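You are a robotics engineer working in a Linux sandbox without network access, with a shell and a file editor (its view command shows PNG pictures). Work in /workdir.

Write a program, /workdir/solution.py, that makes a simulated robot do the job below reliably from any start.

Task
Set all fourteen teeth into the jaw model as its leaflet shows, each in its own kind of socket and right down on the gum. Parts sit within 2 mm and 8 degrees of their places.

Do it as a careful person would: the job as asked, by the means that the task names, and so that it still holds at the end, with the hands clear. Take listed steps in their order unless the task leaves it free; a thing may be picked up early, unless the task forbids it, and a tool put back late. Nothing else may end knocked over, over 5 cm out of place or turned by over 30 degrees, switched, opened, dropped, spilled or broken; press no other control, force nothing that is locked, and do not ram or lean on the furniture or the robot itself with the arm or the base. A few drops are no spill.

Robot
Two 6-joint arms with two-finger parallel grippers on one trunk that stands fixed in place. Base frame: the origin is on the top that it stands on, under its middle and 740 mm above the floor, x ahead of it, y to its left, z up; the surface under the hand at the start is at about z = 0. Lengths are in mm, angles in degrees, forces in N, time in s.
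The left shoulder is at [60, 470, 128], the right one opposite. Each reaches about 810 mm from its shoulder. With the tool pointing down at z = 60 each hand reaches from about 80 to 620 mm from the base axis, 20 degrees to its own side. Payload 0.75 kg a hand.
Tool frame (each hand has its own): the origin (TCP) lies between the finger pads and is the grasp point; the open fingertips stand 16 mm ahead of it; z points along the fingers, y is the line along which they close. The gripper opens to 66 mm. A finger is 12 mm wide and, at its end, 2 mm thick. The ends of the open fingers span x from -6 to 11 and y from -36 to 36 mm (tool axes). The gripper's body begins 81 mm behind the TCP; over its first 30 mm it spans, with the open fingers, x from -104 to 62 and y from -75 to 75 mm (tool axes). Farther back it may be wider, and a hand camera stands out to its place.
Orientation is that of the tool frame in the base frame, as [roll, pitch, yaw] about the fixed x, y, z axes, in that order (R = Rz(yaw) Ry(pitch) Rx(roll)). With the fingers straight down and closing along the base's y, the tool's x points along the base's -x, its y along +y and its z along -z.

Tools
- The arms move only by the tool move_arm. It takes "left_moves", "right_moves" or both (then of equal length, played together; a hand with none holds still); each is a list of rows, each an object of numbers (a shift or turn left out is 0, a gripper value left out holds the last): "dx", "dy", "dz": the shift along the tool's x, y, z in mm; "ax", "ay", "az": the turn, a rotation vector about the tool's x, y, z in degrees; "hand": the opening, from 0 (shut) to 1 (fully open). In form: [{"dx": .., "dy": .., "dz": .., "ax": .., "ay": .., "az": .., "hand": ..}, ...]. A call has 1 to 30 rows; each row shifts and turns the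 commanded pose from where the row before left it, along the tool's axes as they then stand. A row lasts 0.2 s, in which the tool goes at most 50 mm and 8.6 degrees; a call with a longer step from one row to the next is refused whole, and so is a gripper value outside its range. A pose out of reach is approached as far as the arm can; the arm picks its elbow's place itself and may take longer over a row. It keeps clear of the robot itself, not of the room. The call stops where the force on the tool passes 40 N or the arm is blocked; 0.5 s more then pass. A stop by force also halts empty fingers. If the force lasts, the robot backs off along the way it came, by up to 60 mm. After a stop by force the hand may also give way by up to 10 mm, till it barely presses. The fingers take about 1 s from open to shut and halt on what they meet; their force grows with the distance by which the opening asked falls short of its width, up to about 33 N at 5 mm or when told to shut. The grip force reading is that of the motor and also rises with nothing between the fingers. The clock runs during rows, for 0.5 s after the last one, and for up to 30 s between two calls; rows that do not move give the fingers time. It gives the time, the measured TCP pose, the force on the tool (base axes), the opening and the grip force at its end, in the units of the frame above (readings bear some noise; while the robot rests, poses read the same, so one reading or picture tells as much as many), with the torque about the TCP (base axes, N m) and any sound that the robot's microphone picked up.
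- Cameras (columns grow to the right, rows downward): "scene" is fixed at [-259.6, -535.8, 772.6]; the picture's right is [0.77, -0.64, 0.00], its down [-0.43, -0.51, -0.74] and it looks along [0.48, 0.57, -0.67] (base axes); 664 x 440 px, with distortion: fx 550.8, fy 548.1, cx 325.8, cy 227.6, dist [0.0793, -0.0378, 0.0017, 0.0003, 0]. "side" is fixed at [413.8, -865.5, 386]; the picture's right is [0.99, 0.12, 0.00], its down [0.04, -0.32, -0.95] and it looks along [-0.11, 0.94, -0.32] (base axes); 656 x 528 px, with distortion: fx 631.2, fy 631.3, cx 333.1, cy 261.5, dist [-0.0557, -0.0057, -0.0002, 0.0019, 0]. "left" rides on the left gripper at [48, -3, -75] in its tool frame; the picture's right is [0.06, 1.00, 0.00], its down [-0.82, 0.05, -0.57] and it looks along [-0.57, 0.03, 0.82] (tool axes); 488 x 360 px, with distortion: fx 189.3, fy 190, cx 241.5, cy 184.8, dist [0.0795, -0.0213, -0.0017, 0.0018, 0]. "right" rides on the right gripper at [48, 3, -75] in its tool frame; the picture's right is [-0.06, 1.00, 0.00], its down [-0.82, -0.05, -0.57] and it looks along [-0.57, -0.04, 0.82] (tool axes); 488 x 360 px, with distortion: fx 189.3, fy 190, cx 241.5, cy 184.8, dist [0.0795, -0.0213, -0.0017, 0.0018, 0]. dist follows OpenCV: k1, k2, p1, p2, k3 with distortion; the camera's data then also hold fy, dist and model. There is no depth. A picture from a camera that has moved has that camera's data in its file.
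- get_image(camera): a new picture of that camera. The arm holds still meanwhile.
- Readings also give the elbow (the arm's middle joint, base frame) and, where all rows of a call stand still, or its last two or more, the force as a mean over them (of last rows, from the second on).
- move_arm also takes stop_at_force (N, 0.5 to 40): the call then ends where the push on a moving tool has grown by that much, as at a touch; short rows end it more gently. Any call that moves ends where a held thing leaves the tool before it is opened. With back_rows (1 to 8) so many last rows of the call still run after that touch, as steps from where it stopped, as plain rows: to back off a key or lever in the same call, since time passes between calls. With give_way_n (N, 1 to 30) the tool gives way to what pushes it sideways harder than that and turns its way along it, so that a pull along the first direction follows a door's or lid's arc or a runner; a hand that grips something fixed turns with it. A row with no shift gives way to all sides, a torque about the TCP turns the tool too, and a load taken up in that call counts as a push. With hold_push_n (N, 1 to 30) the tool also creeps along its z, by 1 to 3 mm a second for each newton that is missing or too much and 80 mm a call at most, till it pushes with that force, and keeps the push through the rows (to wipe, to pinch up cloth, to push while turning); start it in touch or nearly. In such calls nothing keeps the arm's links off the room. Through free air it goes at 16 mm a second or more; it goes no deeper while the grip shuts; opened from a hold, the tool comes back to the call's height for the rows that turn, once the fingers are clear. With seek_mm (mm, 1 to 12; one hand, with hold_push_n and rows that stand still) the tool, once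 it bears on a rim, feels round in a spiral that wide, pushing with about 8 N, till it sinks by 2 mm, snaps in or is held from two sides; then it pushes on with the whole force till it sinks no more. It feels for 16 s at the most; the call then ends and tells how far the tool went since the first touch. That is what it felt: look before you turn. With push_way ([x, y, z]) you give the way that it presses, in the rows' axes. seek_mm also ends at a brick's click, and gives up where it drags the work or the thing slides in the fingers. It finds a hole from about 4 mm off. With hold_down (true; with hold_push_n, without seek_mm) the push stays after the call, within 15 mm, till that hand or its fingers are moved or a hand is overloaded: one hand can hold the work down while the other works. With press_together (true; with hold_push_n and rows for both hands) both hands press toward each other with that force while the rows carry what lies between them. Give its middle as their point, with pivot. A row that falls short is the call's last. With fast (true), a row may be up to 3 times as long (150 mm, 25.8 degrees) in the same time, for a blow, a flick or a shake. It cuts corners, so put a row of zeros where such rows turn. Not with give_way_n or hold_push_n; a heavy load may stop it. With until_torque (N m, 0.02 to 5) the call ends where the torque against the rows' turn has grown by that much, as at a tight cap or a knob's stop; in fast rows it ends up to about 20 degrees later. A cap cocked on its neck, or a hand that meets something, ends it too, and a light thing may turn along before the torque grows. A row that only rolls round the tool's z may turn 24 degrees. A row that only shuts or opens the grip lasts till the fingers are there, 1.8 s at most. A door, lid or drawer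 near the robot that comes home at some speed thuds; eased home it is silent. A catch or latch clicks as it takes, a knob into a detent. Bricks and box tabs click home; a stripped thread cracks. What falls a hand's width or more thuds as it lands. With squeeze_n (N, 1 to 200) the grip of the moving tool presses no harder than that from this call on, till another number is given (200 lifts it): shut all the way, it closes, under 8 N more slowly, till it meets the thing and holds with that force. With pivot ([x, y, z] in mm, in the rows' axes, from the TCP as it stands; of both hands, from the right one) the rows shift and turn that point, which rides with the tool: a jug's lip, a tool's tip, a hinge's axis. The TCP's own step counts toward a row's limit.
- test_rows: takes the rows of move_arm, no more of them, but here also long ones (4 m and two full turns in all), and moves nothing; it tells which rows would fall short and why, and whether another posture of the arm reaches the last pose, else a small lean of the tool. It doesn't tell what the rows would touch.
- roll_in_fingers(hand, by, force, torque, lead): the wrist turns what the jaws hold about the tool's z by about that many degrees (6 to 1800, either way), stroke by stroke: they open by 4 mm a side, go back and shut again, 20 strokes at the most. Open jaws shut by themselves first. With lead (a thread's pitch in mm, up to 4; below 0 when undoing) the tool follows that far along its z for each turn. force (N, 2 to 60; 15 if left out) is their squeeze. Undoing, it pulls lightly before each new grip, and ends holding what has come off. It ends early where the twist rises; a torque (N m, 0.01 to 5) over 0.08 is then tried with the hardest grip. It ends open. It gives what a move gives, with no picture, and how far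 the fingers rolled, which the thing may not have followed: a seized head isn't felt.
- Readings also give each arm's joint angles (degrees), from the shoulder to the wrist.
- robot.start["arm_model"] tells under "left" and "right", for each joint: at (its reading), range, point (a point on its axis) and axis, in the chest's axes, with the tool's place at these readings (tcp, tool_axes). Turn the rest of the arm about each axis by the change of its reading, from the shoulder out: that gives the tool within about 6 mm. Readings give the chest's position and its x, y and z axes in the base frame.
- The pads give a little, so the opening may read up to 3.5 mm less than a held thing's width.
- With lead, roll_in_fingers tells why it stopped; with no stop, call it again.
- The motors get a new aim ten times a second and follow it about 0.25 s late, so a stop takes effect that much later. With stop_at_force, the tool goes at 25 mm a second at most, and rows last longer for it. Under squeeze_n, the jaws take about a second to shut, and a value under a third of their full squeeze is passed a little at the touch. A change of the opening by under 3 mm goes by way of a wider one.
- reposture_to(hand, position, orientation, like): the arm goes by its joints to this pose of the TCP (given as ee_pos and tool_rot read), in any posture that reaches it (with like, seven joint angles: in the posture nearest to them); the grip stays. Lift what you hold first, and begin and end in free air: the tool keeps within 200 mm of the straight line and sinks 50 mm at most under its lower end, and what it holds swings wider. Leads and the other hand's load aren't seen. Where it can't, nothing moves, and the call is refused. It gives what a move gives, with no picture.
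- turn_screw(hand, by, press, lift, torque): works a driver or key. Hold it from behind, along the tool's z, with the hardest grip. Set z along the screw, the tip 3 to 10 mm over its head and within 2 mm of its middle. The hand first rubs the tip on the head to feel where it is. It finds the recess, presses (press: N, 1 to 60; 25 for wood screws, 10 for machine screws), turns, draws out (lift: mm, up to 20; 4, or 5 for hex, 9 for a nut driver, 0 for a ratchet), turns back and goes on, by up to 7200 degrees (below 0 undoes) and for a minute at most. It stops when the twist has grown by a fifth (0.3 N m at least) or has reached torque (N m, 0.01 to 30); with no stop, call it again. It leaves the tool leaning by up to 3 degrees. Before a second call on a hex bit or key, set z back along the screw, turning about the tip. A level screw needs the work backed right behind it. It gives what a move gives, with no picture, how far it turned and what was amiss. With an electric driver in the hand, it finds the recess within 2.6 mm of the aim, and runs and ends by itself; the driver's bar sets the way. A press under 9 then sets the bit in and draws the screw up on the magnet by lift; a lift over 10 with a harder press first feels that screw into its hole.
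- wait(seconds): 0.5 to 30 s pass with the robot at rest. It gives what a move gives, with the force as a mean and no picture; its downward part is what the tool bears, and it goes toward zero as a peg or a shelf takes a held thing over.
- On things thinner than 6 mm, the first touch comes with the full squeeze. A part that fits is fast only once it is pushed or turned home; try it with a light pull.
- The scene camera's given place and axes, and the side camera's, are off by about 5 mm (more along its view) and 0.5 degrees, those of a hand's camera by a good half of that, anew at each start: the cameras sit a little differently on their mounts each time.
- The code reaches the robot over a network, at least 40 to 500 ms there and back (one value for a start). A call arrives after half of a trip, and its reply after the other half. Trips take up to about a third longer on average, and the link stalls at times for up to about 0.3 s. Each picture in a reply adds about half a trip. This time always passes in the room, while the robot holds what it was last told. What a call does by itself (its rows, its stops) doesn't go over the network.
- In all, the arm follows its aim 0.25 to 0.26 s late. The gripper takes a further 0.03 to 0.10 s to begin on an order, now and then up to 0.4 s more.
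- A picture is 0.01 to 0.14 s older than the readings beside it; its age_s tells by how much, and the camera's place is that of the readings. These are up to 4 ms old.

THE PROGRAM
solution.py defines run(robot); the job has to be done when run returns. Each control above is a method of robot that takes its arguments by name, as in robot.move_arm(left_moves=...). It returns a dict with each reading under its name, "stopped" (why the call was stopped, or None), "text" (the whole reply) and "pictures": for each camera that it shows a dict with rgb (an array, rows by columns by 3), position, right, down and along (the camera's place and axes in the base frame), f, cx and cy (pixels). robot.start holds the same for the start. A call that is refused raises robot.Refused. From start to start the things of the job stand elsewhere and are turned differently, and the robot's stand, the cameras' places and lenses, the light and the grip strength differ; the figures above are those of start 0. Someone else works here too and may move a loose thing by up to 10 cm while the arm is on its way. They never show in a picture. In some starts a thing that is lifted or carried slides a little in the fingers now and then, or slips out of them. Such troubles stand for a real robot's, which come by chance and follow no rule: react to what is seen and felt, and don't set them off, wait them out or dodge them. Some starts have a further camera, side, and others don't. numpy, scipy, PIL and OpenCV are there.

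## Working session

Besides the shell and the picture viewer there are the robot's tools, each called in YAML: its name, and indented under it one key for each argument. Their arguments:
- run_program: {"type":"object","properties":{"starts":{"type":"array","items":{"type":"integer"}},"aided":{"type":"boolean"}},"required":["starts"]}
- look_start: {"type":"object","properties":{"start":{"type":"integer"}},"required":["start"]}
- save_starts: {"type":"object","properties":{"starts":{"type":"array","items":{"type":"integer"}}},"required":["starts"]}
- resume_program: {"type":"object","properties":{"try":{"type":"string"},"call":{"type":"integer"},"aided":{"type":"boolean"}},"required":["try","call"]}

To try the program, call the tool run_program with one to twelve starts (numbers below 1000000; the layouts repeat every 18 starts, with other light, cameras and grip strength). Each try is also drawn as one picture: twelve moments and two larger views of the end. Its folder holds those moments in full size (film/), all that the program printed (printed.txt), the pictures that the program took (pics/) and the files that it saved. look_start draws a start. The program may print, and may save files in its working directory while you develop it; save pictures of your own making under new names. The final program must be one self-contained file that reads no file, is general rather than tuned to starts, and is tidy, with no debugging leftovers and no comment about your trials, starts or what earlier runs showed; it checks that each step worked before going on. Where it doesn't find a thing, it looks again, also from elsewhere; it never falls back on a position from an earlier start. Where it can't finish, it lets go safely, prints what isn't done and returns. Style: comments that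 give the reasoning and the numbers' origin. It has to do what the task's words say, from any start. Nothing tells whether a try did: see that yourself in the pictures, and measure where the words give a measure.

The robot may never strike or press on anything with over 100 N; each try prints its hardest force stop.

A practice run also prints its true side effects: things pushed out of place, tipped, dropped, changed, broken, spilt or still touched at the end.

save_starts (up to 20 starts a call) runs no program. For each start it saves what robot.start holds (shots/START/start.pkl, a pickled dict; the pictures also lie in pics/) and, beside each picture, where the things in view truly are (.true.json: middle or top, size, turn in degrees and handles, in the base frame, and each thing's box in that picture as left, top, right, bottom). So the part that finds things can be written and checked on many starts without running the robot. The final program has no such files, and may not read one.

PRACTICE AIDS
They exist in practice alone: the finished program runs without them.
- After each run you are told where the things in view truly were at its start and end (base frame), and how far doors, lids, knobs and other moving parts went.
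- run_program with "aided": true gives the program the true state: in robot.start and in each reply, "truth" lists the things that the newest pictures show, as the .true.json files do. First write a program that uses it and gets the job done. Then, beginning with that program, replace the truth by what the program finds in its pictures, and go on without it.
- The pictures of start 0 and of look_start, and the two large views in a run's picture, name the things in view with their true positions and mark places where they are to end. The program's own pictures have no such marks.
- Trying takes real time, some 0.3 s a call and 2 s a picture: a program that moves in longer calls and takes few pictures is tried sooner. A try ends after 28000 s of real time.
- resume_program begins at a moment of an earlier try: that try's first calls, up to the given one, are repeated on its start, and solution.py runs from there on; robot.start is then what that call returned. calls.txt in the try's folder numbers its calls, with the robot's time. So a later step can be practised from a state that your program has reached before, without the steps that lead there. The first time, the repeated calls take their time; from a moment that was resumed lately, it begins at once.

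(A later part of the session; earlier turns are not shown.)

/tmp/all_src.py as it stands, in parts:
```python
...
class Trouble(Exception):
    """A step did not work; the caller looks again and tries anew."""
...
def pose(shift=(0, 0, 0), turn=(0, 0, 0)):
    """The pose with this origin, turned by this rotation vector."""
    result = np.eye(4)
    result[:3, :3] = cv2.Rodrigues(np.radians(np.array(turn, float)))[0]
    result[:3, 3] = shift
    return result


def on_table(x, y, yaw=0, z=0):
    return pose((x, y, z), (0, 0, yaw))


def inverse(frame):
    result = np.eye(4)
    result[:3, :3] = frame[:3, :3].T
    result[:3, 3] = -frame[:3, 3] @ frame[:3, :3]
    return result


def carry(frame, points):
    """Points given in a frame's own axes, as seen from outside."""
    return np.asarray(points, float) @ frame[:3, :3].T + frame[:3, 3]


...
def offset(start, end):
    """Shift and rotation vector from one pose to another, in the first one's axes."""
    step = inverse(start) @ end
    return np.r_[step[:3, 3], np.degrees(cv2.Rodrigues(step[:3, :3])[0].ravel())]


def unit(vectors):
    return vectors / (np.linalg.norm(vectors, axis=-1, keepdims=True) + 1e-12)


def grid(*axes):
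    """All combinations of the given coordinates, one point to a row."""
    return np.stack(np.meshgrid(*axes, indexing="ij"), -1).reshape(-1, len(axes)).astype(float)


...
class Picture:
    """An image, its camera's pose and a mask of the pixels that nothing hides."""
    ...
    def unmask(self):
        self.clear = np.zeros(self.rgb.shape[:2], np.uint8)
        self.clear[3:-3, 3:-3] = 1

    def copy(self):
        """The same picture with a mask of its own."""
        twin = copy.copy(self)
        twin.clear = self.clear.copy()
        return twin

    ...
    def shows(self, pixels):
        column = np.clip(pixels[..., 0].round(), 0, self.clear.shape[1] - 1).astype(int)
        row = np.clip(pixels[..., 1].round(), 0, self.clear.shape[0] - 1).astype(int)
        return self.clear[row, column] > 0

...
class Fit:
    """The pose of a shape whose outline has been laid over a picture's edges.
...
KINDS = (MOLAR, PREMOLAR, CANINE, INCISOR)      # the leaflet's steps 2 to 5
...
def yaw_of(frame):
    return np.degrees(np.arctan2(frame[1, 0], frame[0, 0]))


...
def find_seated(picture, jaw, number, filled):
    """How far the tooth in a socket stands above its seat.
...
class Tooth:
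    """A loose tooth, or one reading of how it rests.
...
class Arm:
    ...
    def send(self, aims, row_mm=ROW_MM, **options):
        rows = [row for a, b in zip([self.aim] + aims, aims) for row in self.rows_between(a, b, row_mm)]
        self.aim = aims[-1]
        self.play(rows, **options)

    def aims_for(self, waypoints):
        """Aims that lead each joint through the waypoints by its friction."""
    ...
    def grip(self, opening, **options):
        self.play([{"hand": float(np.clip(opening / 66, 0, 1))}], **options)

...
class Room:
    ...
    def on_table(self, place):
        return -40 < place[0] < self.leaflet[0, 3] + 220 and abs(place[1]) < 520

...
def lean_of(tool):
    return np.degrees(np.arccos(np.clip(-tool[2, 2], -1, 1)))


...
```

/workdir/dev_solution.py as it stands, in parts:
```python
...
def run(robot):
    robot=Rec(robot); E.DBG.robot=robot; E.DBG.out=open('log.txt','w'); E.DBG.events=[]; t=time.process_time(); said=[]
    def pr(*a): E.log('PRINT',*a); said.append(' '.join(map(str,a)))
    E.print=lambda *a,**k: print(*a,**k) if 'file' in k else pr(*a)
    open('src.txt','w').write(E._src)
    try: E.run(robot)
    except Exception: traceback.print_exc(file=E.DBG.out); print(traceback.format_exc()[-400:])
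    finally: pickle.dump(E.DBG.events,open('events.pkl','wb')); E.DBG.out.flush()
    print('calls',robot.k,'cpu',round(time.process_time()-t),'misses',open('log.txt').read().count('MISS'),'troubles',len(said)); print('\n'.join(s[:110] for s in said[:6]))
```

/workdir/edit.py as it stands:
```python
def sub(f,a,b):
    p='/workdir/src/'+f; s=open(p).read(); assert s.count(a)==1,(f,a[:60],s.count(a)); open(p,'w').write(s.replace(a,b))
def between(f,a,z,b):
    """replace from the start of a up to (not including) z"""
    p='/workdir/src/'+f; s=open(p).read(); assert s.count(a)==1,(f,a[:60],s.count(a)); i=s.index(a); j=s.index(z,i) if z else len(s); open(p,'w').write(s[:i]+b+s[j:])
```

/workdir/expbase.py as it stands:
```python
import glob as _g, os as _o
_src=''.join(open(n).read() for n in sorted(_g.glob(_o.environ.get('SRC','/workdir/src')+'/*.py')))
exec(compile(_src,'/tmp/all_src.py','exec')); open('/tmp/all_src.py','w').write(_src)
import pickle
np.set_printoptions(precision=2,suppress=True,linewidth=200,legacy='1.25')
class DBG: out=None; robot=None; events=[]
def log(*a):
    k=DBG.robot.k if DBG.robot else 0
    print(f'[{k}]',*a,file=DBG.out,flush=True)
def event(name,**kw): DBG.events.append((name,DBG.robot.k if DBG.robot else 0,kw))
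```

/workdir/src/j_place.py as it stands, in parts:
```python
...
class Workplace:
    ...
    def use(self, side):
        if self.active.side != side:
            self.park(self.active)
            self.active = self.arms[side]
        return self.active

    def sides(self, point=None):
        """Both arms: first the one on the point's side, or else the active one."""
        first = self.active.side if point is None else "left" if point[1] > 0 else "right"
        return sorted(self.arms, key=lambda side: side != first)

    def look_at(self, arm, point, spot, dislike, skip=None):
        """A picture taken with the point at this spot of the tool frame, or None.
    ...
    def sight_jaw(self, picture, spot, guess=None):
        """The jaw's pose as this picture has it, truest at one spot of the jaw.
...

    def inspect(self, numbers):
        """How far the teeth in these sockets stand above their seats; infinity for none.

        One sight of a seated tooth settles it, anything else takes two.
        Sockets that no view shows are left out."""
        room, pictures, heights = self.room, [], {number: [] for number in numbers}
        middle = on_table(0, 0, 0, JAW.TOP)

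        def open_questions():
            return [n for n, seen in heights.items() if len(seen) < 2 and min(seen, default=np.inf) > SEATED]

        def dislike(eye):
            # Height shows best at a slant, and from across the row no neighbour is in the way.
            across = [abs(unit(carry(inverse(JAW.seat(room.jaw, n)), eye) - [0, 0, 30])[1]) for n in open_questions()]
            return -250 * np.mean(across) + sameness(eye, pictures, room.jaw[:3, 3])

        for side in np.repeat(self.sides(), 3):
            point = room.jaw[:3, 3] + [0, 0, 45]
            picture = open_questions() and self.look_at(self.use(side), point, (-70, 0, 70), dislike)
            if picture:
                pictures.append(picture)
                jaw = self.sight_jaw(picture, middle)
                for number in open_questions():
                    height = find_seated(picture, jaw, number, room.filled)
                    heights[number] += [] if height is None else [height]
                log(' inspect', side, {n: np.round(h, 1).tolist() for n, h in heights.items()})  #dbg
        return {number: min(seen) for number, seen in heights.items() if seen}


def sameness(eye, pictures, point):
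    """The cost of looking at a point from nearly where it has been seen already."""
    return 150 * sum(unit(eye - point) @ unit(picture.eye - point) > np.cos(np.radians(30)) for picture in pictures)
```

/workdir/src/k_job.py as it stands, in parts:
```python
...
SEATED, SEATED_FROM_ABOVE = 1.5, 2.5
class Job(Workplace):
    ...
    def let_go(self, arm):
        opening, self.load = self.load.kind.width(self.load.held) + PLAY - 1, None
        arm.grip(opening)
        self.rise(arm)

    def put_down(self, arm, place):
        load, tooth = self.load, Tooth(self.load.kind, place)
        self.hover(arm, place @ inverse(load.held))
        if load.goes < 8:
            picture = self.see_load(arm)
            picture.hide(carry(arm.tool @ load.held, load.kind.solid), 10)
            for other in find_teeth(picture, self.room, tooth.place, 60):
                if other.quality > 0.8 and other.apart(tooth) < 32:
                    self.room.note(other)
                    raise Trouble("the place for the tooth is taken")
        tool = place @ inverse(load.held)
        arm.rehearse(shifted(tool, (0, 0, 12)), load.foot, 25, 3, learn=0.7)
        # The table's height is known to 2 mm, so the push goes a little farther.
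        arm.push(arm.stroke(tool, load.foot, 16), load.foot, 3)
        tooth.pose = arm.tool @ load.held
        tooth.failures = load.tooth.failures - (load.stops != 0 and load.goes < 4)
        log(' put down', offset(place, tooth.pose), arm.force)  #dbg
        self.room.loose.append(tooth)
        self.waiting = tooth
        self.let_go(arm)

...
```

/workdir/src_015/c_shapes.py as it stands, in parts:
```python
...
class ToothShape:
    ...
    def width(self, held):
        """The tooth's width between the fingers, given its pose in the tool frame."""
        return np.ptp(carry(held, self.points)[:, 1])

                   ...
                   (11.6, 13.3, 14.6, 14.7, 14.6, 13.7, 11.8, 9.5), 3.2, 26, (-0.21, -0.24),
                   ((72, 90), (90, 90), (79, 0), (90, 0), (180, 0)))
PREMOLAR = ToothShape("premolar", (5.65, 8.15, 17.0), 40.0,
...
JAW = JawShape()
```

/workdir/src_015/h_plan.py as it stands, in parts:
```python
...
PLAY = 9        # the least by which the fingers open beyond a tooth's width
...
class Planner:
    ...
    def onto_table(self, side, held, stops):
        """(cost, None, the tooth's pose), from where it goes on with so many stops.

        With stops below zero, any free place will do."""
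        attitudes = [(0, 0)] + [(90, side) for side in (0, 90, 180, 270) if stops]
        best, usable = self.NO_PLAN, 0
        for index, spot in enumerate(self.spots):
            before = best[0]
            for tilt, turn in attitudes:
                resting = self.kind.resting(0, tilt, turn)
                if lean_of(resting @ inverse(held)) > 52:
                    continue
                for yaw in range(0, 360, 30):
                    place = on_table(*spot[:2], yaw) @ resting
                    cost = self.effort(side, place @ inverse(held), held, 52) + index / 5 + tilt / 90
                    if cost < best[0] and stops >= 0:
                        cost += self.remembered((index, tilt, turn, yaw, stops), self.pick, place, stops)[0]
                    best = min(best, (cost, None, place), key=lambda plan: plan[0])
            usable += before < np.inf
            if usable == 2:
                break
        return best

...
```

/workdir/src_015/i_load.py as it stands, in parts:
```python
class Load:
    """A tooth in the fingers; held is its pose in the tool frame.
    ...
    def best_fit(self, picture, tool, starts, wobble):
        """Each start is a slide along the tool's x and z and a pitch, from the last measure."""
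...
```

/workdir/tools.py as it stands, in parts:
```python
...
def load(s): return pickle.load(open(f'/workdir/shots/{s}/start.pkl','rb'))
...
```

View /workdir/v/show.png

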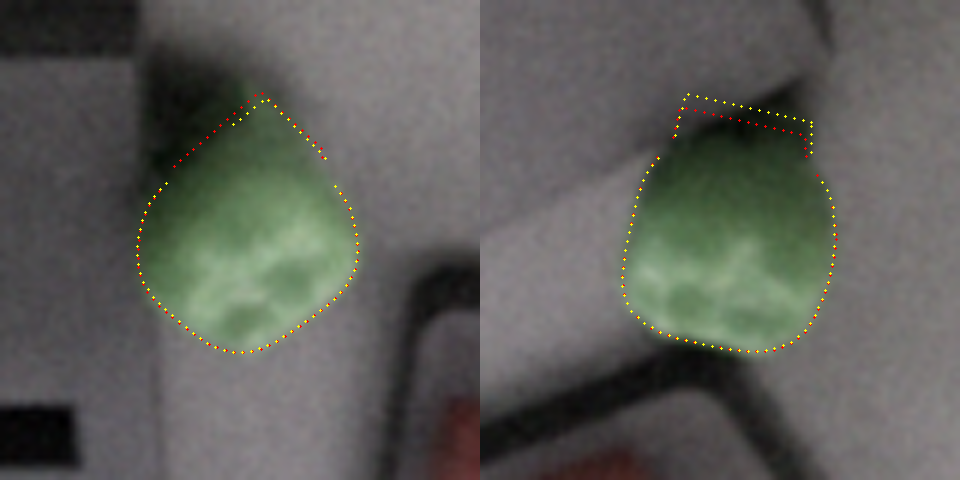

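```bash
cd /workdir; cat > /tmp/e.py <<'EOF'
from edit import sub,between
between('i_load.py','    def best_fit(self',None,'''    def best_fit(self, picture, tool, starts, wobble):
        """Each start is a slide along the tool's x and z, a roll and a pitch, from the last measure."""
        whole = copy.copy(picture)
        whole.unmask()
        middle = pose(carry(self.measured, self.middle))
        fits = []
        for x, z, roll, pitch in starts:
            pivot = tool @ middle @ pose((x, 0, z))
            guess = pivot @ pose(turn=(roll, pitch, 0)) @ inverse(middle) @ self.measured
            fits.append(Fit(whole, self.kind, guess, (0.8, 0.6, 1.5, min(wobble, 2), wobble, 2), (3, 3, 2, 2), pivot))
        best = max(fits, key=lambda fit: fit.share)
        return best.share, inverse(tool) @ best.pose

    def near_and_far(self, picture, tool):
        """The best fit if it has at most slid a little, and the best one if it has been knocked."""
        wobble = np.hypot(0.6, 0.7 * self.tooth.wobble)
        far = near = self.best_fit(picture, tool, [(0, 0, 0, 0), (0, 3, 0, 0), (0, -3, 0, 0)], wobble)
        if near[0] < 0.84:
            pitches = [-60, -45, -33, -22, -13, -6, 0, 6, 13, 22, 33, 45, 60]
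            starts = np.vstack([grid([-4, 0, 4], [0, 6], [0], pitches), grid([0], [0], [-7, 7], [-6, 0, 6])])
            far = self.best_fit(picture, tool, starts, 3)
        log(' inhand', round(near[0], 2), offset(self.measured, near[1]), *([] if far is near else ['alt', round(far[0], 2), offset(self.measured, far[1])]))  #dbg
        return near, far

    def measure(self, picture, tool):
        """Seen end-on, its pitch hardly shows: how it stood counts for more, unless that was unclear or led to misses."""
        near, far = self.near_and_far(picture, tool)
        margin = 0.05 if self.misses or self.tooth.quality < 0.8 else 0.14
        self.held = self.measured = far[1] if far[0] > max(near[0] + margin, 0.72) else near[1]
        self.known = True
        self.measures += 1

    def check(self, picture, tool):
        near, far = self.near_and_far(picture, tool)
        # Each false alarm makes the next one need more.
        if far[0] > max(near[0] + 0.08 + 0.06 * self.measures, 0.68):
            self.known = False
            raise Trouble(f"the {self.kind.name} seems to have shifted in the fingers")
        if near[0] > 0.72:
            self.held = near[1]


''')
EOF
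PYTHONPATH=/workdir python /tmp/e.py
cat > t21.py <<'EOF'
from expbase import *
import os; DBG.out=open(os.devnull,'w')
K={k.name:k for k in KINDS}; tl=lambda P:180-lean_of(P); N=[]
for r in pickle.load(open('inhand.pkl','rb')):
    e=r['e']
    if not e['clean']: continue
    kind=K[e['kind']]; W=e['tool']@e['gripped']
    if r['t']['tilt']<3 and tl(W)<4:
        b=carry(W,kind.belly); W=on_table(*b[:2],yaw_of(W),b[2])@pose(-kind.belly)
    L=Load(Tooth(kind,W),e['tool'],0); near,far=L.near_and_far(Picture(r['data'],e['camera']),e['tool'])
    N.append((near[0],far[0]-near[0],abs(tl(e['tool']@near[1])-r['t']['tilt'])))
    if far[0]-near[0]>0.05 or N[-1][2]>3: print(r['run'],r['k'],e['kind'],'true',r['t']['tilt'],'prior',round(tl(W)),'near',round(near[0],2),round(tl(e['tool']@near[1])),'far',round(far[0],2),round(tl(e['tool']@far[1])),offset(L.measured,far[1]).round())
print(np.percentile(N,[0,10,50,90,100],axis=0))
EOF
python t21.py
```

```text
014_start1/ 325 incisor true 85 prior 86 near 0.78 87 far 0.83 84 [ 2.  1.  3.  2. -2. -0.]
014_start10 154 molar true 70 prior 78 near 0.76 76 far 0.81 72 [ 1. -2.  1. -6. -1.  3.]
014_start10 412 incisor true 84 prior 67 near 0.5 67 far 0.63 54 [  1. -10.  -3. -14.  -1.   1.]
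014_start10 416 incisor true 85 prior 72 near 0.54 71 far 0.68 54 [  1. -11.  -3. -18.  -1.   2.]
014_start10 441 incisor true 85 prior 54 near 0.6 53 far 0.65 47 [-1. -6. -1. -6.  2. -1.]
014_start3/ 97 molar true 72 prior 88 near 0.6 88 far 0.75 74 [  0.  -6.   2. -14.  -2.  -5.]
014_start3/ 329 canine true 1 prior 0 near 0.83 3 far 0.9 6 [-1.  0. -0. -0.  6. -1.]
014_start7/ 70 molar true 8 prior 1 near 0.73 2 far 0.83 8 [-0. -3. -1. -8.  1.  1.]
015_start1/ 371 incisor true 85 prior 87 near 0.78 88 far 0.86 89 [-0.  0.  2.  0.  1.  0.]
015_start10 175 molar true 0 prior 0 near 0.81 1 far 0.87 4 [ 2.  1. -0.  2. -4.  1.]
015_start10 303 premolar true 1 prior 0 near 0.82 2 far 0.88 10 [-2.  4.  0.  8.  3.  1.]
015_start10 322 premolar true 1 prior 9 near 0.83 9 far 0.87 9 [ 3.  4. -1.  8. -6.  2.]
015_start10 343 premolar true 5 prior 9 near 0.83 9 far 0.87 7 [ 3.  3.  1.  6. -7.  1.]
015_start10 362 premolar true 81 prior 76 near 0.71 74 far 0.79 68 [ 5. -1. -0. -2. -7. -5.]
015_start10 383 premolar true 80 prior 88 near 0.82 86 far 0.83 85 [ 2. -0.  1. -0. -2.  1.]
015_start2/ 238 premolar true 1 prior 0 near 0.81 2 far 0.88 9 [-2.  3. -0.  7.  3.  1.]
015_start7/ 85 molar true 9 prior 1 near 0.7 1 far 0.78 9 [ -0.  -5.  -0. -10.  -0.   1.]
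015_start7/ 103 molar true 8 prior 2 near 0.75 2 far 0.82 8 [-0. -4.  1. -9.  1.  1.]
[[ 0.5  -0.03  0.  ]
 [ 0.78  0.    0.12]
 [ 0.87  0.    0.44]
 [ 0.92  0.04  1.85]
 [ 0.95  0.14 31.67]]
```

```bash
cd /workdir; cat > /tmp/e.py <<'EOF'
from edit import sub,between
sub('i_load.py','''        """Seen end-on, its pitch hardly shows: how it stood counts for more, unless that was unclear or led to misses."""
''','''        """Seen end-on, its pitch hardly shows. So it is held as it stood, unless that fits badly or led to misses."""
''')
sub('i_load.py','self.misses or self.tooth.quality < 0.8','self.misses or near[0] < 0.77')
sub('h_plan.py','''[(90, side) for side in (0, 90, 180, 270) if stops]''','''[(tilt, side + flip) for tilt, side in self.kind.rests[:2] for flip in (0, 180) if stops]''')
sub('c_shapes.py','((72, 90), (90, 90), (79, 0), (90, 0), (180, 0))','((72, 90), (79, 0), (90, 90), (90, 0), (180, 0))')
sub('k_job.py','''        tooth.pose = arm.tool @ load.held
''','''        tooth.pose = arm.tool @ load.held
        tooth.oddity = 0 if tooth.upright else 2
''')
sub('k_job.py','''        opening, self.load = self.load.kind.width(self.load.held) + PLAY - 1, None
        arm.grip(opening)
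''','''        """The push is taken off first, or the hand would drop as the fingers open."""
        arm.send(arm.aims_for([arm.joints]))
        opening, self.load = self.load.kind.width(self.load.held) + PLAY - 1, None
        arm.grip(opening)
''')
between('j_place.py','    def inspect(self, numbers):','def sameness(','''    def inspect(self, numbers):
        """How far the teeth in these sockets stand above their seats; infinity for none.

        One sight of a seated tooth or of an empty socket settles it. A high
        tooth has to be seen twice, and one that cannot be made out three times.
        Sockets that no view settles are left out."""
        room, pictures, sights = self.room, [], {number: [] for number in numbers}

        def verdict(number):
            heights = [height for height in sights[number] if not np.isnan(height)]
            if len(heights) > 1 or (heights and not SEATED < heights[0] < np.inf):
                return min(heights)
            return min(heights, default=np.inf) if len(sights[number]) > 2 else None

        def slanted(eye, number):
            """From above, height shows only as size."""
            return unit(eye - JAW.seat(room.jaw, number)[:3, 3] - [0, 0, 30])[2] < np.cos(np.radians(35))

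        for number in sorted(numbers, reverse=True):
            seat, own = JAW.seat(room.jaw, number), []

            def dislike(eye):
                # From across the row no neighbour is in the way.
                across = abs(unit(carry(inverse(seat), eye) - [0, 0, 30])[1])
                return 300 * (not slanted(eye, number)) - 200 * across + sameness(eye, own, seat[:3, 3])

            for side in np.repeat(self.sides(), 2):
                if verdict(number) is not None:
                    break
                picture = self.look_at(self.use(side), seat[:3, 3] + [0, 0, 30], (-70, 0, 85), dislike, number)
                if picture:
                    own.append(picture)
                    jaw = self.sight_jaw(picture, JAW.sockets[number][1])
                    for other in numbers:
                        if verdict(other) is None and slanted(picture.eye, other):
                            height = find_seated(picture, jaw, other, room.filled)
                            sights[other] += [] if height is None else [height]
                    log(' inspect', side, number, {n: np.round(h, 1).tolist() for n, h in sights.items()})  #dbg
        return {number: verdict(number) for number in numbers if verdict(number) is not None}


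''')
sub('j_place.py','room, pictures, sights = self.room, [], {number','room, sights = self.room, {number')
EOF
PYTHONPATH=/workdir python /tmp/e.py; python -c "import expbase"; sed -i 's/said\[:6\]/said[:5]+said[5:][-1:]/' dev_solution.py; cp dev_solution.py solution.py; cp -r src src_016
```

```text
(no output)
```

run_program:
  starts: [12,16,14,11,8,6,13,15,17]
  aided: true

```text
start 12: the program ran to its end; ended at 1117 s after 588 calls; force stops 0; side effects: none; picture: runs/016_start12/film.png
truly, at the start (base frame, mm): jaw model base middle [266.0, 31.0, 19.0], turned -89.0 degrees; incisor tooth middle [441.0, -253.0, 23.0], turned -57.0 degrees; incisor tooth middle [230.0, -112.0, 8.0], turned 31.0 degrees; canine tooth middle [444.0, 188.0, 25.0], turned -63.0 degrees; premolar tooth middle [416.0, 367.0, 21.0], turned -138.0 degrees; premolar tooth middle [94.0, 18.0, 21.0], turned -64.0 degrees; molar tooth middle [281.0, 368.0, 21.0], turned 85.0 degrees; molar tooth middle [455.0, 267.0, 21.0], turned 79.0 degrees; incisor tooth middle [279.0, 176.0, 23.0], turned -101.0 degrees; incisor tooth middle [93.0, 279.0, 23.0], turned 134.0 degrees; canine tooth middle [139.0, -109.0, 25.0], turned -98.0 degrees; premolar tooth middle [200.0, -280.0, 21.0], turned -14.0 degrees; premolar tooth middle [225.0, 182.0, 21.0], turned -179.0 degrees; molar tooth middle [449.0, 19.0, 21.0], turned 124.0 degrees; molar tooth middle [29.0, 137.0, 21.0], turned -79.0 degrees; lens holder middle [428.0, -480.0, 5.0], turned -89.0 degrees
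truly, at the end (base frame, mm): jaw model base middle [267.0, 31.0, 19.0], turned -89.0 degrees; incisor tooth middle [204.0, 21.0, 42.0], turned 102.0 degrees; incisor tooth middle [210.0, 5.0, 42.0], turned 121.0 degrees; canine tooth middle [222.0, -10.0, 44.0], turned -43.0 degrees; premolar tooth middle [239.0, -24.0, 40.0], turned 149.0 degrees; premolar tooth middle [257.0, 95.0, 40.0], turned 24.0 degrees; molar tooth middle [285.0, -40.0, 40.0], turned 168.0 degrees; molar tooth middle [282.0, 103.0, 40.0], turned -167.0 degrees; incisor tooth middle [203.0, 39.0, 42.0], turned -100.0 degrees; incisor tooth middle [209.0, 55.0, 42.0], turned 61.0 degrees; canine tooth middle [221.0, 71.0, 44.0], turned 43.0 degrees; premolar tooth middle [259.0, -33.0, 40.0], turned -20.0 degrees; premolar tooth middle [238.0, 85.0, 40.0], turned 33.0 degrees; molar tooth middle [316.0, -44.0, 40.0], turned -2.0 degrees; molar tooth middle [314.0, 108.0, 40.0], turned 4.0 degrees; cooling fan middle [245.0, -355.0, 30.0], turned 0.0 degrees
calls 588 cpu 75 misses 1 troubles 11
Trying again: the jaw is not where it was.
Trying again: the jaw is not where it was.
Trying again: the jaw is not where it was.
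Trying again: the jaw is not where it was.
Trying again: the jaw is not where it was.
All fourteen teeth are set.

start 16: the program ran to its end; ended at 866 s after 493 calls; force stops 0; side effects: none; picture: runs/016_start16/film.png
truly, at the start (base frame, mm): jaw model base middle [291.0, -4.0, 19.0], turned 172.0 degrees; incisor tooth middle [87.0, -164.0, 23.0], turned 64.0 degrees; incisor tooth middle [179.0, -147.0, 23.0], turned 86.0 degrees; canine tooth middle [90.0, -120.0, 25.0], turned -100.0 degrees; premolar tooth middle [452.0, 86.0, 21.0], turned 106.0 degrees; premolar tooth middle [334.0, 362.0, 21.0], turned -175.0 degrees; molar tooth middle [260.0, 145.0, 21.0], turned 55.0 degrees; molar tooth middle [450.0, 31.0, 21.0], turned 26.0 degrees; incisor tooth middle [184.0, -228.0, 23.0], turned 15.0 degrees; incisor tooth middle [356.0, 338.0, 7.0], turned -65.0 degrees; canine tooth middle [452.0, -310.0, 25.0], turned 5.0 degrees; premolar tooth middle [474.0, -242.0, 21.0], turned 65.0 degrees; premolar tooth middle [100.0, 42.0, 21.0], turned -14.0 degrees; molar tooth middle [273.0, -286.0, 21.0], turned 144.0 degrees; molar tooth middle [448.0, 133.0, 21.0], turned 101.0 degrees; tooth rack middle [310.0, -190.0, 11.0], turned -90.0 degrees
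truly, at the end (base frame, mm): jaw model base middle [291.0, -4.0, 19.0], turned 172.0 degrees; incisor tooth middle [291.0, 60.0, 42.0], turned 4.0 degrees; incisor tooth middle [309.0, 57.0, 42.0], turned -18.0 degrees; canine tooth middle [338.0, 35.0, 44.0], turned -53.0 degrees; premolar tooth middle [348.0, 16.0, 40.0], turned -66.0 degrees; premolar tooth middle [242.0, 31.0, 40.0], turned 51.0 degrees; molar tooth middle [209.0, -41.0, 40.0], turned 79.0 degrees; molar tooth middle [360.0, -30.0, 40.0], turned 95.0 degrees; incisor tooth middle [274.0, 56.0, 42.0], turned 22.0 degrees; incisor tooth middle [324.0, 49.0, 42.0], turned -37.0 degrees; canine tooth middle [257.0, 46.0, 44.0], turned 36.0 degrees; premolar tooth middle [355.0, -4.0, 40.0], turned 104.0 degrees; premolar tooth middle [230.0, 13.0, 40.0], turned 62.0 degrees; molar tooth middle [360.0, -62.0, 40.0], turned -96.0 degrees; molar tooth middle [218.0, -11.0, 40.0], turned -111.0 degrees; cooling fan middle [245.0, -405.0, 30.0], turned 0.0 degrees
calls 493 cpu 58 misses 0 troubles 2
Trying again: the incisor at [126.  59.   7.] is unclear.
All fourteen teeth are set.

start 14: the program ran to its end; ended at 793 s after 422 calls; force stops 0; side effects: none; picture: runs/016_start14/film.png
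truly, at the start (base frame, mm): jaw model base middle [170.0, 60.0, 19.0], turned -80.0 degrees; incisor tooth middle [363.0, 7.0, 23.0], turned -84.0 degrees; incisor tooth middle [416.0, 41.0, 23.0], turned 23.0 degrees; canine tooth middle [335.0, 122.0, 25.0], turned -11.0 degrees; premolar tooth middle [505.0, 372.0, 21.0], turned 172.0 degrees; premolar tooth middle [454.0, 108.0, 21.0], turned -5.0 degrees; molar tooth middle [384.0, 367.0, 21.0], turned -29.0 degrees; molar tooth middle [215.0, 395.0, 21.0], turned 17.0 degrees; incisor tooth middle [192.0, -202.0, 23.0], turned -110.0 degrees; incisor tooth middle [445.0, -12.0, 23.0], turned 172.0 degrees; canine tooth middle [363.0, -46.0, 25.0], turned -43.0 degrees; premolar tooth middle [307.0, 55.0, 21.0], turned -172.0 degrees; premolar tooth middle [351.0, 187.0, 21.0], turned -159.0 degrees; molar tooth middle [341.0, -254.0, 21.0], turned 47.0 degrees; molar tooth middle [507.0, 291.0, 21.0], turned 95.0 degrees; tooth rack middle [310.0, -140.0, 11.0], turned -90.0 degrees
truly, at the end (base frame, mm): jaw model base middle [170.0, 61.0, 19.0], turned -79.0 degrees; incisor tooth middle [106.0, 58.0, 42.0], turned 90.0 degrees; incisor tooth middle [109.0, 40.0, 42.0], turned -69.0 degrees; canine tooth middle [118.0, 92.0, 44.0], turned -125.0 degrees; premolar tooth middle [152.0, 2.0, 40.0], turned 159.0 degrees; premolar tooth middle [173.0, -4.0, 40.0], turned 169.0 degrees; molar tooth middle [173.0, 134.0, 40.0], turned 23.0 degrees; molar tooth middle [231.0, -5.0, 40.0], turned -172.0 degrees; incisor tooth middle [109.0, 75.0, 42.0], turned 71.0 degrees; incisor tooth middle [118.0, 25.0, 42.0], turned -50.0 degrees; canine tooth middle [133.0, 12.0, 44.0], turned -34.0 degrees;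 premolar tooth middle [149.0, 122.0, 40.0], turned -147.0 degrees; premolar tooth middle [132.0, 108.0, 40.0], turned -137.0 degrees; molar tooth middle [199.0, -7.0, 40.0], turned -2.0 degrees; molar tooth middle [203.0, 144.0, 40.0], turned 14.0 degrees; cooling fan middle [245.0, -355.0, 30.0], turned 0.0 degrees
calls 422 cpu 84 misses 0 troubles 2
Trying again: no grip fits the incisor at [412.  36.  25.].
All fourteen teeth are set.

start 11: the program ran to its end; ended at 875 s after 450 calls; force stops 0; side effects: none; picture: runs/016_start11/film.png
truly, at the start (base frame, mm): jaw model base middle [273.0, 4.0, 19.0], turned -88.0 degrees; incisor tooth middle [145.0, -112.0, 23.0], turned -101.0 degrees; incisor tooth middle [114.0, -31.0, 23.0], turned -63.0 degrees; canine tooth middle [457.0, -144.0, 25.0], turned 39.0 degrees; premolar tooth middle [211.0, 345.0, 21.0], turned 178.0 degrees; premolar tooth middle [582.0, 240.0, 21.0], turned -22.0 degrees; molar tooth middle [433.0, -28.0, 21.0], turned 157.0 degrees; molar tooth middle [67.0, 127.0, 21.0], turned -152.0 degrees; incisor tooth middle [281.0, -276.0, 23.0], turned -41.0 degrees; incisor tooth middle [172.0, 148.0, 23.0], turned 81.0 degrees; canine tooth middle [477.0, 43.0, 25.0], turned 152.0 degrees; premolar tooth middle [232.0, -307.0, 21.0], turned 62.0 degrees; premolar tooth middle [451.0, 131.0, 21.0], turned -21.0 degrees; molar tooth middle [171.0, -279.0, 21.0], turned -69.0 degrees; molar tooth middle [379.0, 338.0, 21.0], turned -55.0 degrees; tooth rack middle [310.0, 210.0, 11.0], turned -90.0 degrees
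truly, at the end (base frame, mm): jaw model base middle [273.0, 5.0, 19.0], turned -88.0 degrees; incisor tooth middle [210.0, -7.0, 42.0], turned 103.0 degrees; incisor tooth middle [215.0, 28.0, 42.0], turned 64.0 degrees; canine tooth middle [226.0, 43.0, 44.0], turned 47.0 degrees; premolar tooth middle [262.0, 68.0, 40.0], turned 24.0 degrees; premolar tooth middle [243.0, 57.0, 40.0], turned 34.0 degrees; molar tooth middle [293.0, -66.0, 40.0], turned 169.0 degrees; molar tooth middle [318.0, 82.0, 40.0], turned -175.0 degrees; incisor tooth middle [210.0, 11.0, 42.0], turned -98.0 degrees; incisor tooth middle [217.0, -23.0, 42.0], turned 122.0 degrees; canine tooth middle [229.0, -38.0, 44.0], turned 138.0 degrees; premolar tooth middle [247.0, -50.0, 40.0], turned -29.0 degrees; premolar tooth middle [267.0, -60.0, 40.0], turned -20.0 degrees; molar tooth middle [324.0, -69.0, 40.0], turned 179.0 degrees; molar tooth middle [287.0, 76.0, 40.0], turned 15.0 degrees; cooling fan middle [245.0, -405.0, 30.0], turned 0.0 degrees
calls 450 cpu 40 misses 0 troubles 1
All fourteen teeth are set.

start 8: the program ran to its end; ended at 879 s after 466 calls; force stops 0; side effects: none; picture: runs/016_start8/film.png
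truly, at the start (base frame, mm): jaw model base middle [310.0, 24.0, 19.0], turned -89.0 degrees; incisor tooth middle [467.0, -141.0, 23.0], turned 131.0 degrees; incisor tooth middle [241.0, -306.0, 23.0], turned -78.0 degrees; canine tooth middle [59.0, -136.0, 25.0], turned 25.0 degrees; premolar tooth middle [453.0, -58.0, 21.0], turned -65.0 degrees; premolar tooth middle [448.0, 114.0, 21.0], turned 27.0 degrees; molar tooth middle [127.0, 187.0, 21.0], turned -82.0 degrees; molar tooth middle [85.0, 133.0, 21.0], turned 92.0 degrees; incisor tooth middle [131.0, -172.0, 23.0], turned 131.0 degrees; incisor tooth middle [365.0, 347.0, 23.0], turned 53.0 degrees; canine tooth middle [171.0, -78.0, 25.0], turned 179.0 degrees; premolar tooth middle [237.0, -166.0, 21.0], turned -65.0 degrees; premolar tooth middle [465.0, 62.0, 21.0], turned -148.0 degrees; molar tooth middle [167.0, 128.0, 21.0], turned -148.0 degrees; molar tooth middle [483.0, 328.0, 21.0], turned 71.0 degrees; tooth rack middle [321.0, -194.0, 11.0], turned -67.0 degrees
truly, at the end (base frame, mm): jaw model base middle [310.0, 24.0, 19.0], turned -89.0 degrees; incisor tooth middle [253.0, 48.0, 42.0], turned 61.0 degrees; incisor tooth middle [247.0, 14.0, 42.0], turned 102.0 degrees; canine tooth middle [266.0, -18.0, 44.0], turned 138.0 degrees; premolar tooth middle [300.0, 87.0, 40.0], turned 24.0 degrees; premolar tooth middle [281.0, 77.0, 40.0], turned 35.0 degrees; molar tooth middle [357.0, 101.0, 40.0], turned 4.0 degrees; molar tooth middle [329.0, -47.0, 40.0], turned 169.0 degrees; incisor tooth middle [254.0, -3.0, 42.0], turned -59.0 degrees; incisor tooth middle [247.0, 31.0, 42.0], turned -99.0 degrees; canine tooth middle [264.0, 63.0, 44.0], turned 46.0 degrees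; premolar tooth middle [284.0, -30.0, 40.0], turned 150.0 degrees; premolar tooth middle [303.0, -40.0, 40.0], turned 159.0 degrees; molar tooth middle [360.0, -51.0, 40.0], turned 180.0 degrees; molar tooth middle [325.0, 96.0, 40.0], turned -165.0 degrees; cooling fan middle [245.0, -405.0, 30.0], turned 0.0 degrees
calls 466 cpu 47 misses 5 troubles 2
Trying again: the premolar does not go into its socket.
All fourteen teeth are set.

start 6: the program ran to its end; ended at 788 s after 451 calls; force stops 0; side effects: none; picture: runs/016_start6/film.png
truly, at the start (base frame, mm): jaw model base middle [321.0, 10.0, 19.0], turned -91.0 degrees; incisor tooth middle [249.0, -295.0, 23.0], turned -62.0 degrees; incisor tooth middle [301.0, -320.0, 23.0], turned 55.0 degrees; canine tooth middle [458.0, 90.0, 25.0], turned -2.0 degrees; premolar tooth middle [124.0, -6.0, 21.0], turned -102.0 degrees; premolar tooth middle [182.0, 3.0, 21.0], turned -86.0 degrees; molar tooth middle [480.0, 282.0, 21.0], turned -59.0 degrees; molar tooth middle [286.0, 371.0, 21.0], turned -171.0 degrees; incisor tooth middle [296.0, -122.0, 23.0], turned 75.0 degrees; incisor tooth middle [485.0, 24.0, 23.0], turned 61.0 degrees; canine tooth middle [166.0, -191.0, 25.0], turned -140.0 degrees; premolar tooth middle [170.0, -54.0, 21.0], turned 11.0 degrees; premolar tooth middle [128.0, 227.0, 21.0], turned 89.0 degrees; molar tooth middle [154.0, -107.0, 21.0], turned -123.0 degrees; molar tooth middle [468.0, 144.0, 21.0], turned 37.0 degrees; tooth rack middle [310.0, -190.0, 11.0], turned -90.0 degrees
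truly, at the end (base frame, mm): jaw model base middle [321.0, 10.0, 19.0], turned -91.0 degrees; incisor tooth middle [264.0, -14.0, 42.0], turned -62.0 degrees; incisor tooth middle [258.0, 3.0, 42.0], turned -81.0 degrees; canine tooth middle [277.0, 51.0, 44.0], turned -137.0 degrees; premolar tooth middle [314.0, 74.0, 40.0], turned -160.0 degrees; premolar tooth middle [311.0, -53.0, 40.0], turned -25.0 degrees; molar tooth middle [371.0, 84.0, 40.0], turned -179.0 degrees; molar tooth middle [340.0, 81.0, 40.0], turned 12.0 degrees; incisor tooth middle [265.0, 37.0, 42.0], turned 59.0 degrees; incisor tooth middle [258.0, 20.0, 42.0], turned -101.0 degrees; canine tooth middle [275.0, -30.0, 44.0], turned -46.0 degrees; premolar tooth middle [292.0, -43.0, 40.0], turned -33.0 degrees; premolar tooth middle [294.0, 64.0, 40.0], turned 33.0 degrees; molar tooth middle [368.0, -67.0, 40.0], turned 176.0 degrees; molar tooth middle [336.0, -62.0, 40.0], turned -14.0 degrees; cooling fan middle [245.0, -405.0, 30.0], turned 0.0 degrees
calls 451 cpu 59 misses 0 troubles 1
All fourteen teeth are set.

start 13: the program ran to its end; ended at 789 s after 440 calls; force stops 0; side effects: none; picture: runs/016_start13/film.png
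truly, at the start (base frame, mm): jaw model base middle [304.0, 5.0, 19.0], turned -87.0 degrees; incisor tooth middle [418.0, -274.0, 23.0], turned 57.0 degrees; incisor tooth middle [165.0, -47.0, 23.0], turned 112.0 degrees; canine tooth middle [443.0, 28.0, 25.0], turned -90.0 degrees; premolar tooth middle [442.0, 151.0, 21.0], turned 165.0 degrees; premolar tooth middle [474.0, -22.0, 21.0], turned -108.0 degrees; molar tooth middle [146.0, 116.0, 21.0], turned -173.0 degrees; molar tooth middle [57.0, 105.0, 21.0], turned -115.0 degrees; incisor tooth middle [182.0, -211.0, 23.0], turned 8.0 degrees; incisor tooth middle [442.0, 85.0, 23.0], turned -164.0 degrees; canine tooth middle [123.0, -27.0, 25.0], turned 136.0 degrees; premolar tooth middle [146.0, -256.0, 21.0], turned 104.0 degrees; premolar tooth middle [346.0, 304.0, 21.0], turned 131.0 degrees; molar tooth middle [104.0, -156.0, 21.0], turned -100.0 degrees; molar tooth middle [153.0, 52.0, 21.0], turned 64.0 degrees; tooth rack middle [310.0, -190.0, 11.0], turned -90.0 degrees
truly, at the end (base frame, mm): jaw model base middle [304.0, 5.0, 19.0], turned -87.0 degrees; incisor tooth middle [242.0, -7.0, 42.0], turned -77.0 degrees; incisor tooth middle [249.0, -23.0, 42.0], turned -57.0 degrees; canine tooth middle [257.0, 43.0, 44.0], turned 48.0 degrees; premolar tooth middle [292.0, 68.0, 40.0], turned -154.0 degrees; premolar tooth middle [298.0, -59.0, 40.0], turned -19.0 degrees; molar tooth middle [317.0, 77.0, 40.0], turned 16.0 degrees; molar tooth middle [349.0, 83.0, 40.0], turned -175.0 degrees; incisor tooth middle [246.0, 27.0, 42.0], turned -117.0 degrees; incisor tooth middle [241.0, 11.0, 42.0], turned 82.0 degrees; canine tooth middle [262.0, -38.0, 44.0], turned -42.0 degrees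; premolar tooth middle [279.0, -50.0, 40.0], turned 150.0 degrees; premolar tooth middle [273.0, 57.0, 40.0], turned -146.0 degrees; molar tooth middle [356.0, -68.0, 40.0], turned -180.0 degrees; molar tooth middle [325.0, -65.0, 40.0], turned 170.0 degrees; cooling fan middle [245.0, -405.0, 30.0], turned 0.0 degrees
calls 440 cpu 44 misses 0 troubles 1
All fourteen teeth are set.

start 15: the program ran to its end; ended at 848 s after 452 calls; force stops 0; side effects: none; picture: runs/016_start15/film.png
truly, at the start (base frame, mm): jaw model base middle [303.0, 10.0, 19.0], turned -90.0 degrees; incisor tooth middle [376.0, -302.0, 23.0], turned -109.0 degrees; incisor tooth middle [320.0, -259.0, 23.0], turned -126.0 degrees; canine tooth middle [117.0, -11.0, 25.0], turned -66.0 degrees; premolar tooth middle [340.0, 335.0, 21.0], turned 74.0 degrees; premolar tooth middle [450.0, 220.0, 21.0], turned -104.0 degrees; molar tooth middle [172.0, -66.0, 21.0], turned 76.0 degrees; molar tooth middle [89.0, 285.0, 21.0], turned 71.0 degrees; incisor tooth middle [457.0, -84.0, 23.0], turned -99.0 degrees; incisor tooth middle [466.0, 318.0, 23.0], turned -122.0 degrees; canine tooth middle [479.0, -2.0, 25.0], turned -117.0 degrees; premolar tooth middle [513.0, -230.0, 21.0], turned -112.0 degrees; premolar tooth middle [500.0, 271.0, 21.0], turned -180.0 degrees; molar tooth middle [154.0, -273.0, 21.0], turned -127.0 degrees; molar tooth middle [144.0, 243.0, 21.0], turned -31.0 degrees; tooth rack middle [310.0, -190.0, 11.0], turned -90.0 degrees
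truly, at the end (base frame, mm): jaw model base middle [303.0, 10.0, 19.0], turned -90.0 degrees; incisor tooth middle [240.0, 2.0, 42.0], turned 101.0 degrees; incisor tooth middle [246.0, 36.0, 42.0], turned -119.0 degrees; canine tooth middle [258.0, 51.0, 44.0], turned -136.0 degrees; premolar tooth middle [275.0, 64.0, 40.0], turned -148.0 degrees; premolar tooth middle [294.0, -54.0, 40.0], turned -22.0 degrees; molar tooth middle [351.0, -65.0, 40.0], turned 177.0 degrees; molar tooth middle [320.0, 82.0, 40.0], turned 13.0 degrees; incisor tooth middle [246.0, -15.0, 42.0], turned 119.0 degrees; incisor tooth middle [240.0, 19.0, 42.0], turned -101.0 degrees; canine tooth middle [258.0, -31.0, 44.0], turned -46.0 degrees; premolar tooth middle [294.0, 74.0, 40.0], turned -158.0 degrees; premolar tooth middle [275.0, -44.0, 40.0], turned 148.0 degrees; molar tooth middle [320.0, -61.0, 40.0], turned 168.0 degrees; molar tooth middle [351.0, 86.0, 40.0], turned -177.0 degrees; cooling fan middle [245.0, -405.0, 30.0], turned 0.0 degrees
calls 452 cpu 46 misses 0 troubles 1
All fourteen teeth are set.

start 17: the program ran to its end; ended at 929 s after 463 calls; force stops 0; side effects: none; picture: runs/016_start17/film.png
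truly, at the start (base frame, mm): jaw model base middle [261.0, -7.0, 19.0], turned -91.0 degrees; incisor tooth middle [388.0, -6.0, 23.0], turned 86.0 degrees; incisor tooth middle [335.0, -283.0, 23.0], turned 35.0 degrees; canine tooth middle [69.0, -137.0, 25.0], turned -45.0 degrees; premolar tooth middle [79.0, -34.0, 21.0], turned 159.0 degrees; premolar tooth middle [348.0, 294.0, 21.0], turned -16.0 degrees; molar tooth middle [327.0, 132.0, 21.0], turned -87.0 degrees; molar tooth middle [412.0, 52.0, 21.0], turned 157.0 degrees; incisor tooth middle [119.0, -283.0, 23.0], turned 46.0 degrees; incisor tooth middle [306.0, 347.0, 23.0], turned 71.0 degrees; canine tooth middle [122.0, -149.0, 25.0], turned -17.0 degrees; premolar tooth middle [99.0, -220.0, 21.0], turned -54.0 degrees; premolar tooth middle [98.0, 216.0, 21.0], turned 87.0 degrees; molar tooth middle [414.0, -193.0, 21.0], turned 52.0 degrees; molar tooth middle [110.0, 57.0, 21.0], turned -170.0 degrees; lens holder middle [378.0, -530.0, 5.0], turned -89.0 degrees
truly, at the end (base frame, mm): jaw model base middle [261.0, -7.0, 19.0], turned -91.0 degrees; incisor tooth middle [198.0, 3.0, 42.0], turned -102.0 degrees; incisor tooth middle [203.0, -31.0, 42.0], turned -62.0 degrees; canine tooth middle [215.0, -47.0, 44.0], turned 134.0 degrees; premolar tooth middle [254.0, 56.0, 40.0], turned 20.0 degrees; premolar tooth middle [231.0, -60.0, 40.0], turned 146.0 degrees; molar tooth middle [276.0, -79.0, 40.0], turned 165.0 degrees; molar tooth middle [280.0, 64.0, 40.0], turned -169.0 degrees; incisor tooth middle [204.0, 20.0, 42.0], turned -121.0 degrees; incisor tooth middle [197.0, -14.0, 42.0], turned -81.0 degrees; canine tooth middle [217.0, 35.0, 44.0], turned -137.0 degrees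; premolar tooth middle [250.0, -70.0, 40.0], turned 157.0 degrees; premolar tooth middle [234.0, 47.0, 40.0], turned 32.0 degrees; molar tooth middle [307.0, -84.0, 40.0], turned 176.0 degrees; molar tooth middle [311.0, 67.0, 40.0], turned 2.0 degrees; cooling fan middle [195.0, -405.0, 30.0], turned 0.0 degrees
calls 463 cpu 56 misses 0 troubles 3
Trying again: the molar is not where it was seen.
Trying again: the molar at [321. 133.  25.] is gone.
All fourteen teeth are set.
```

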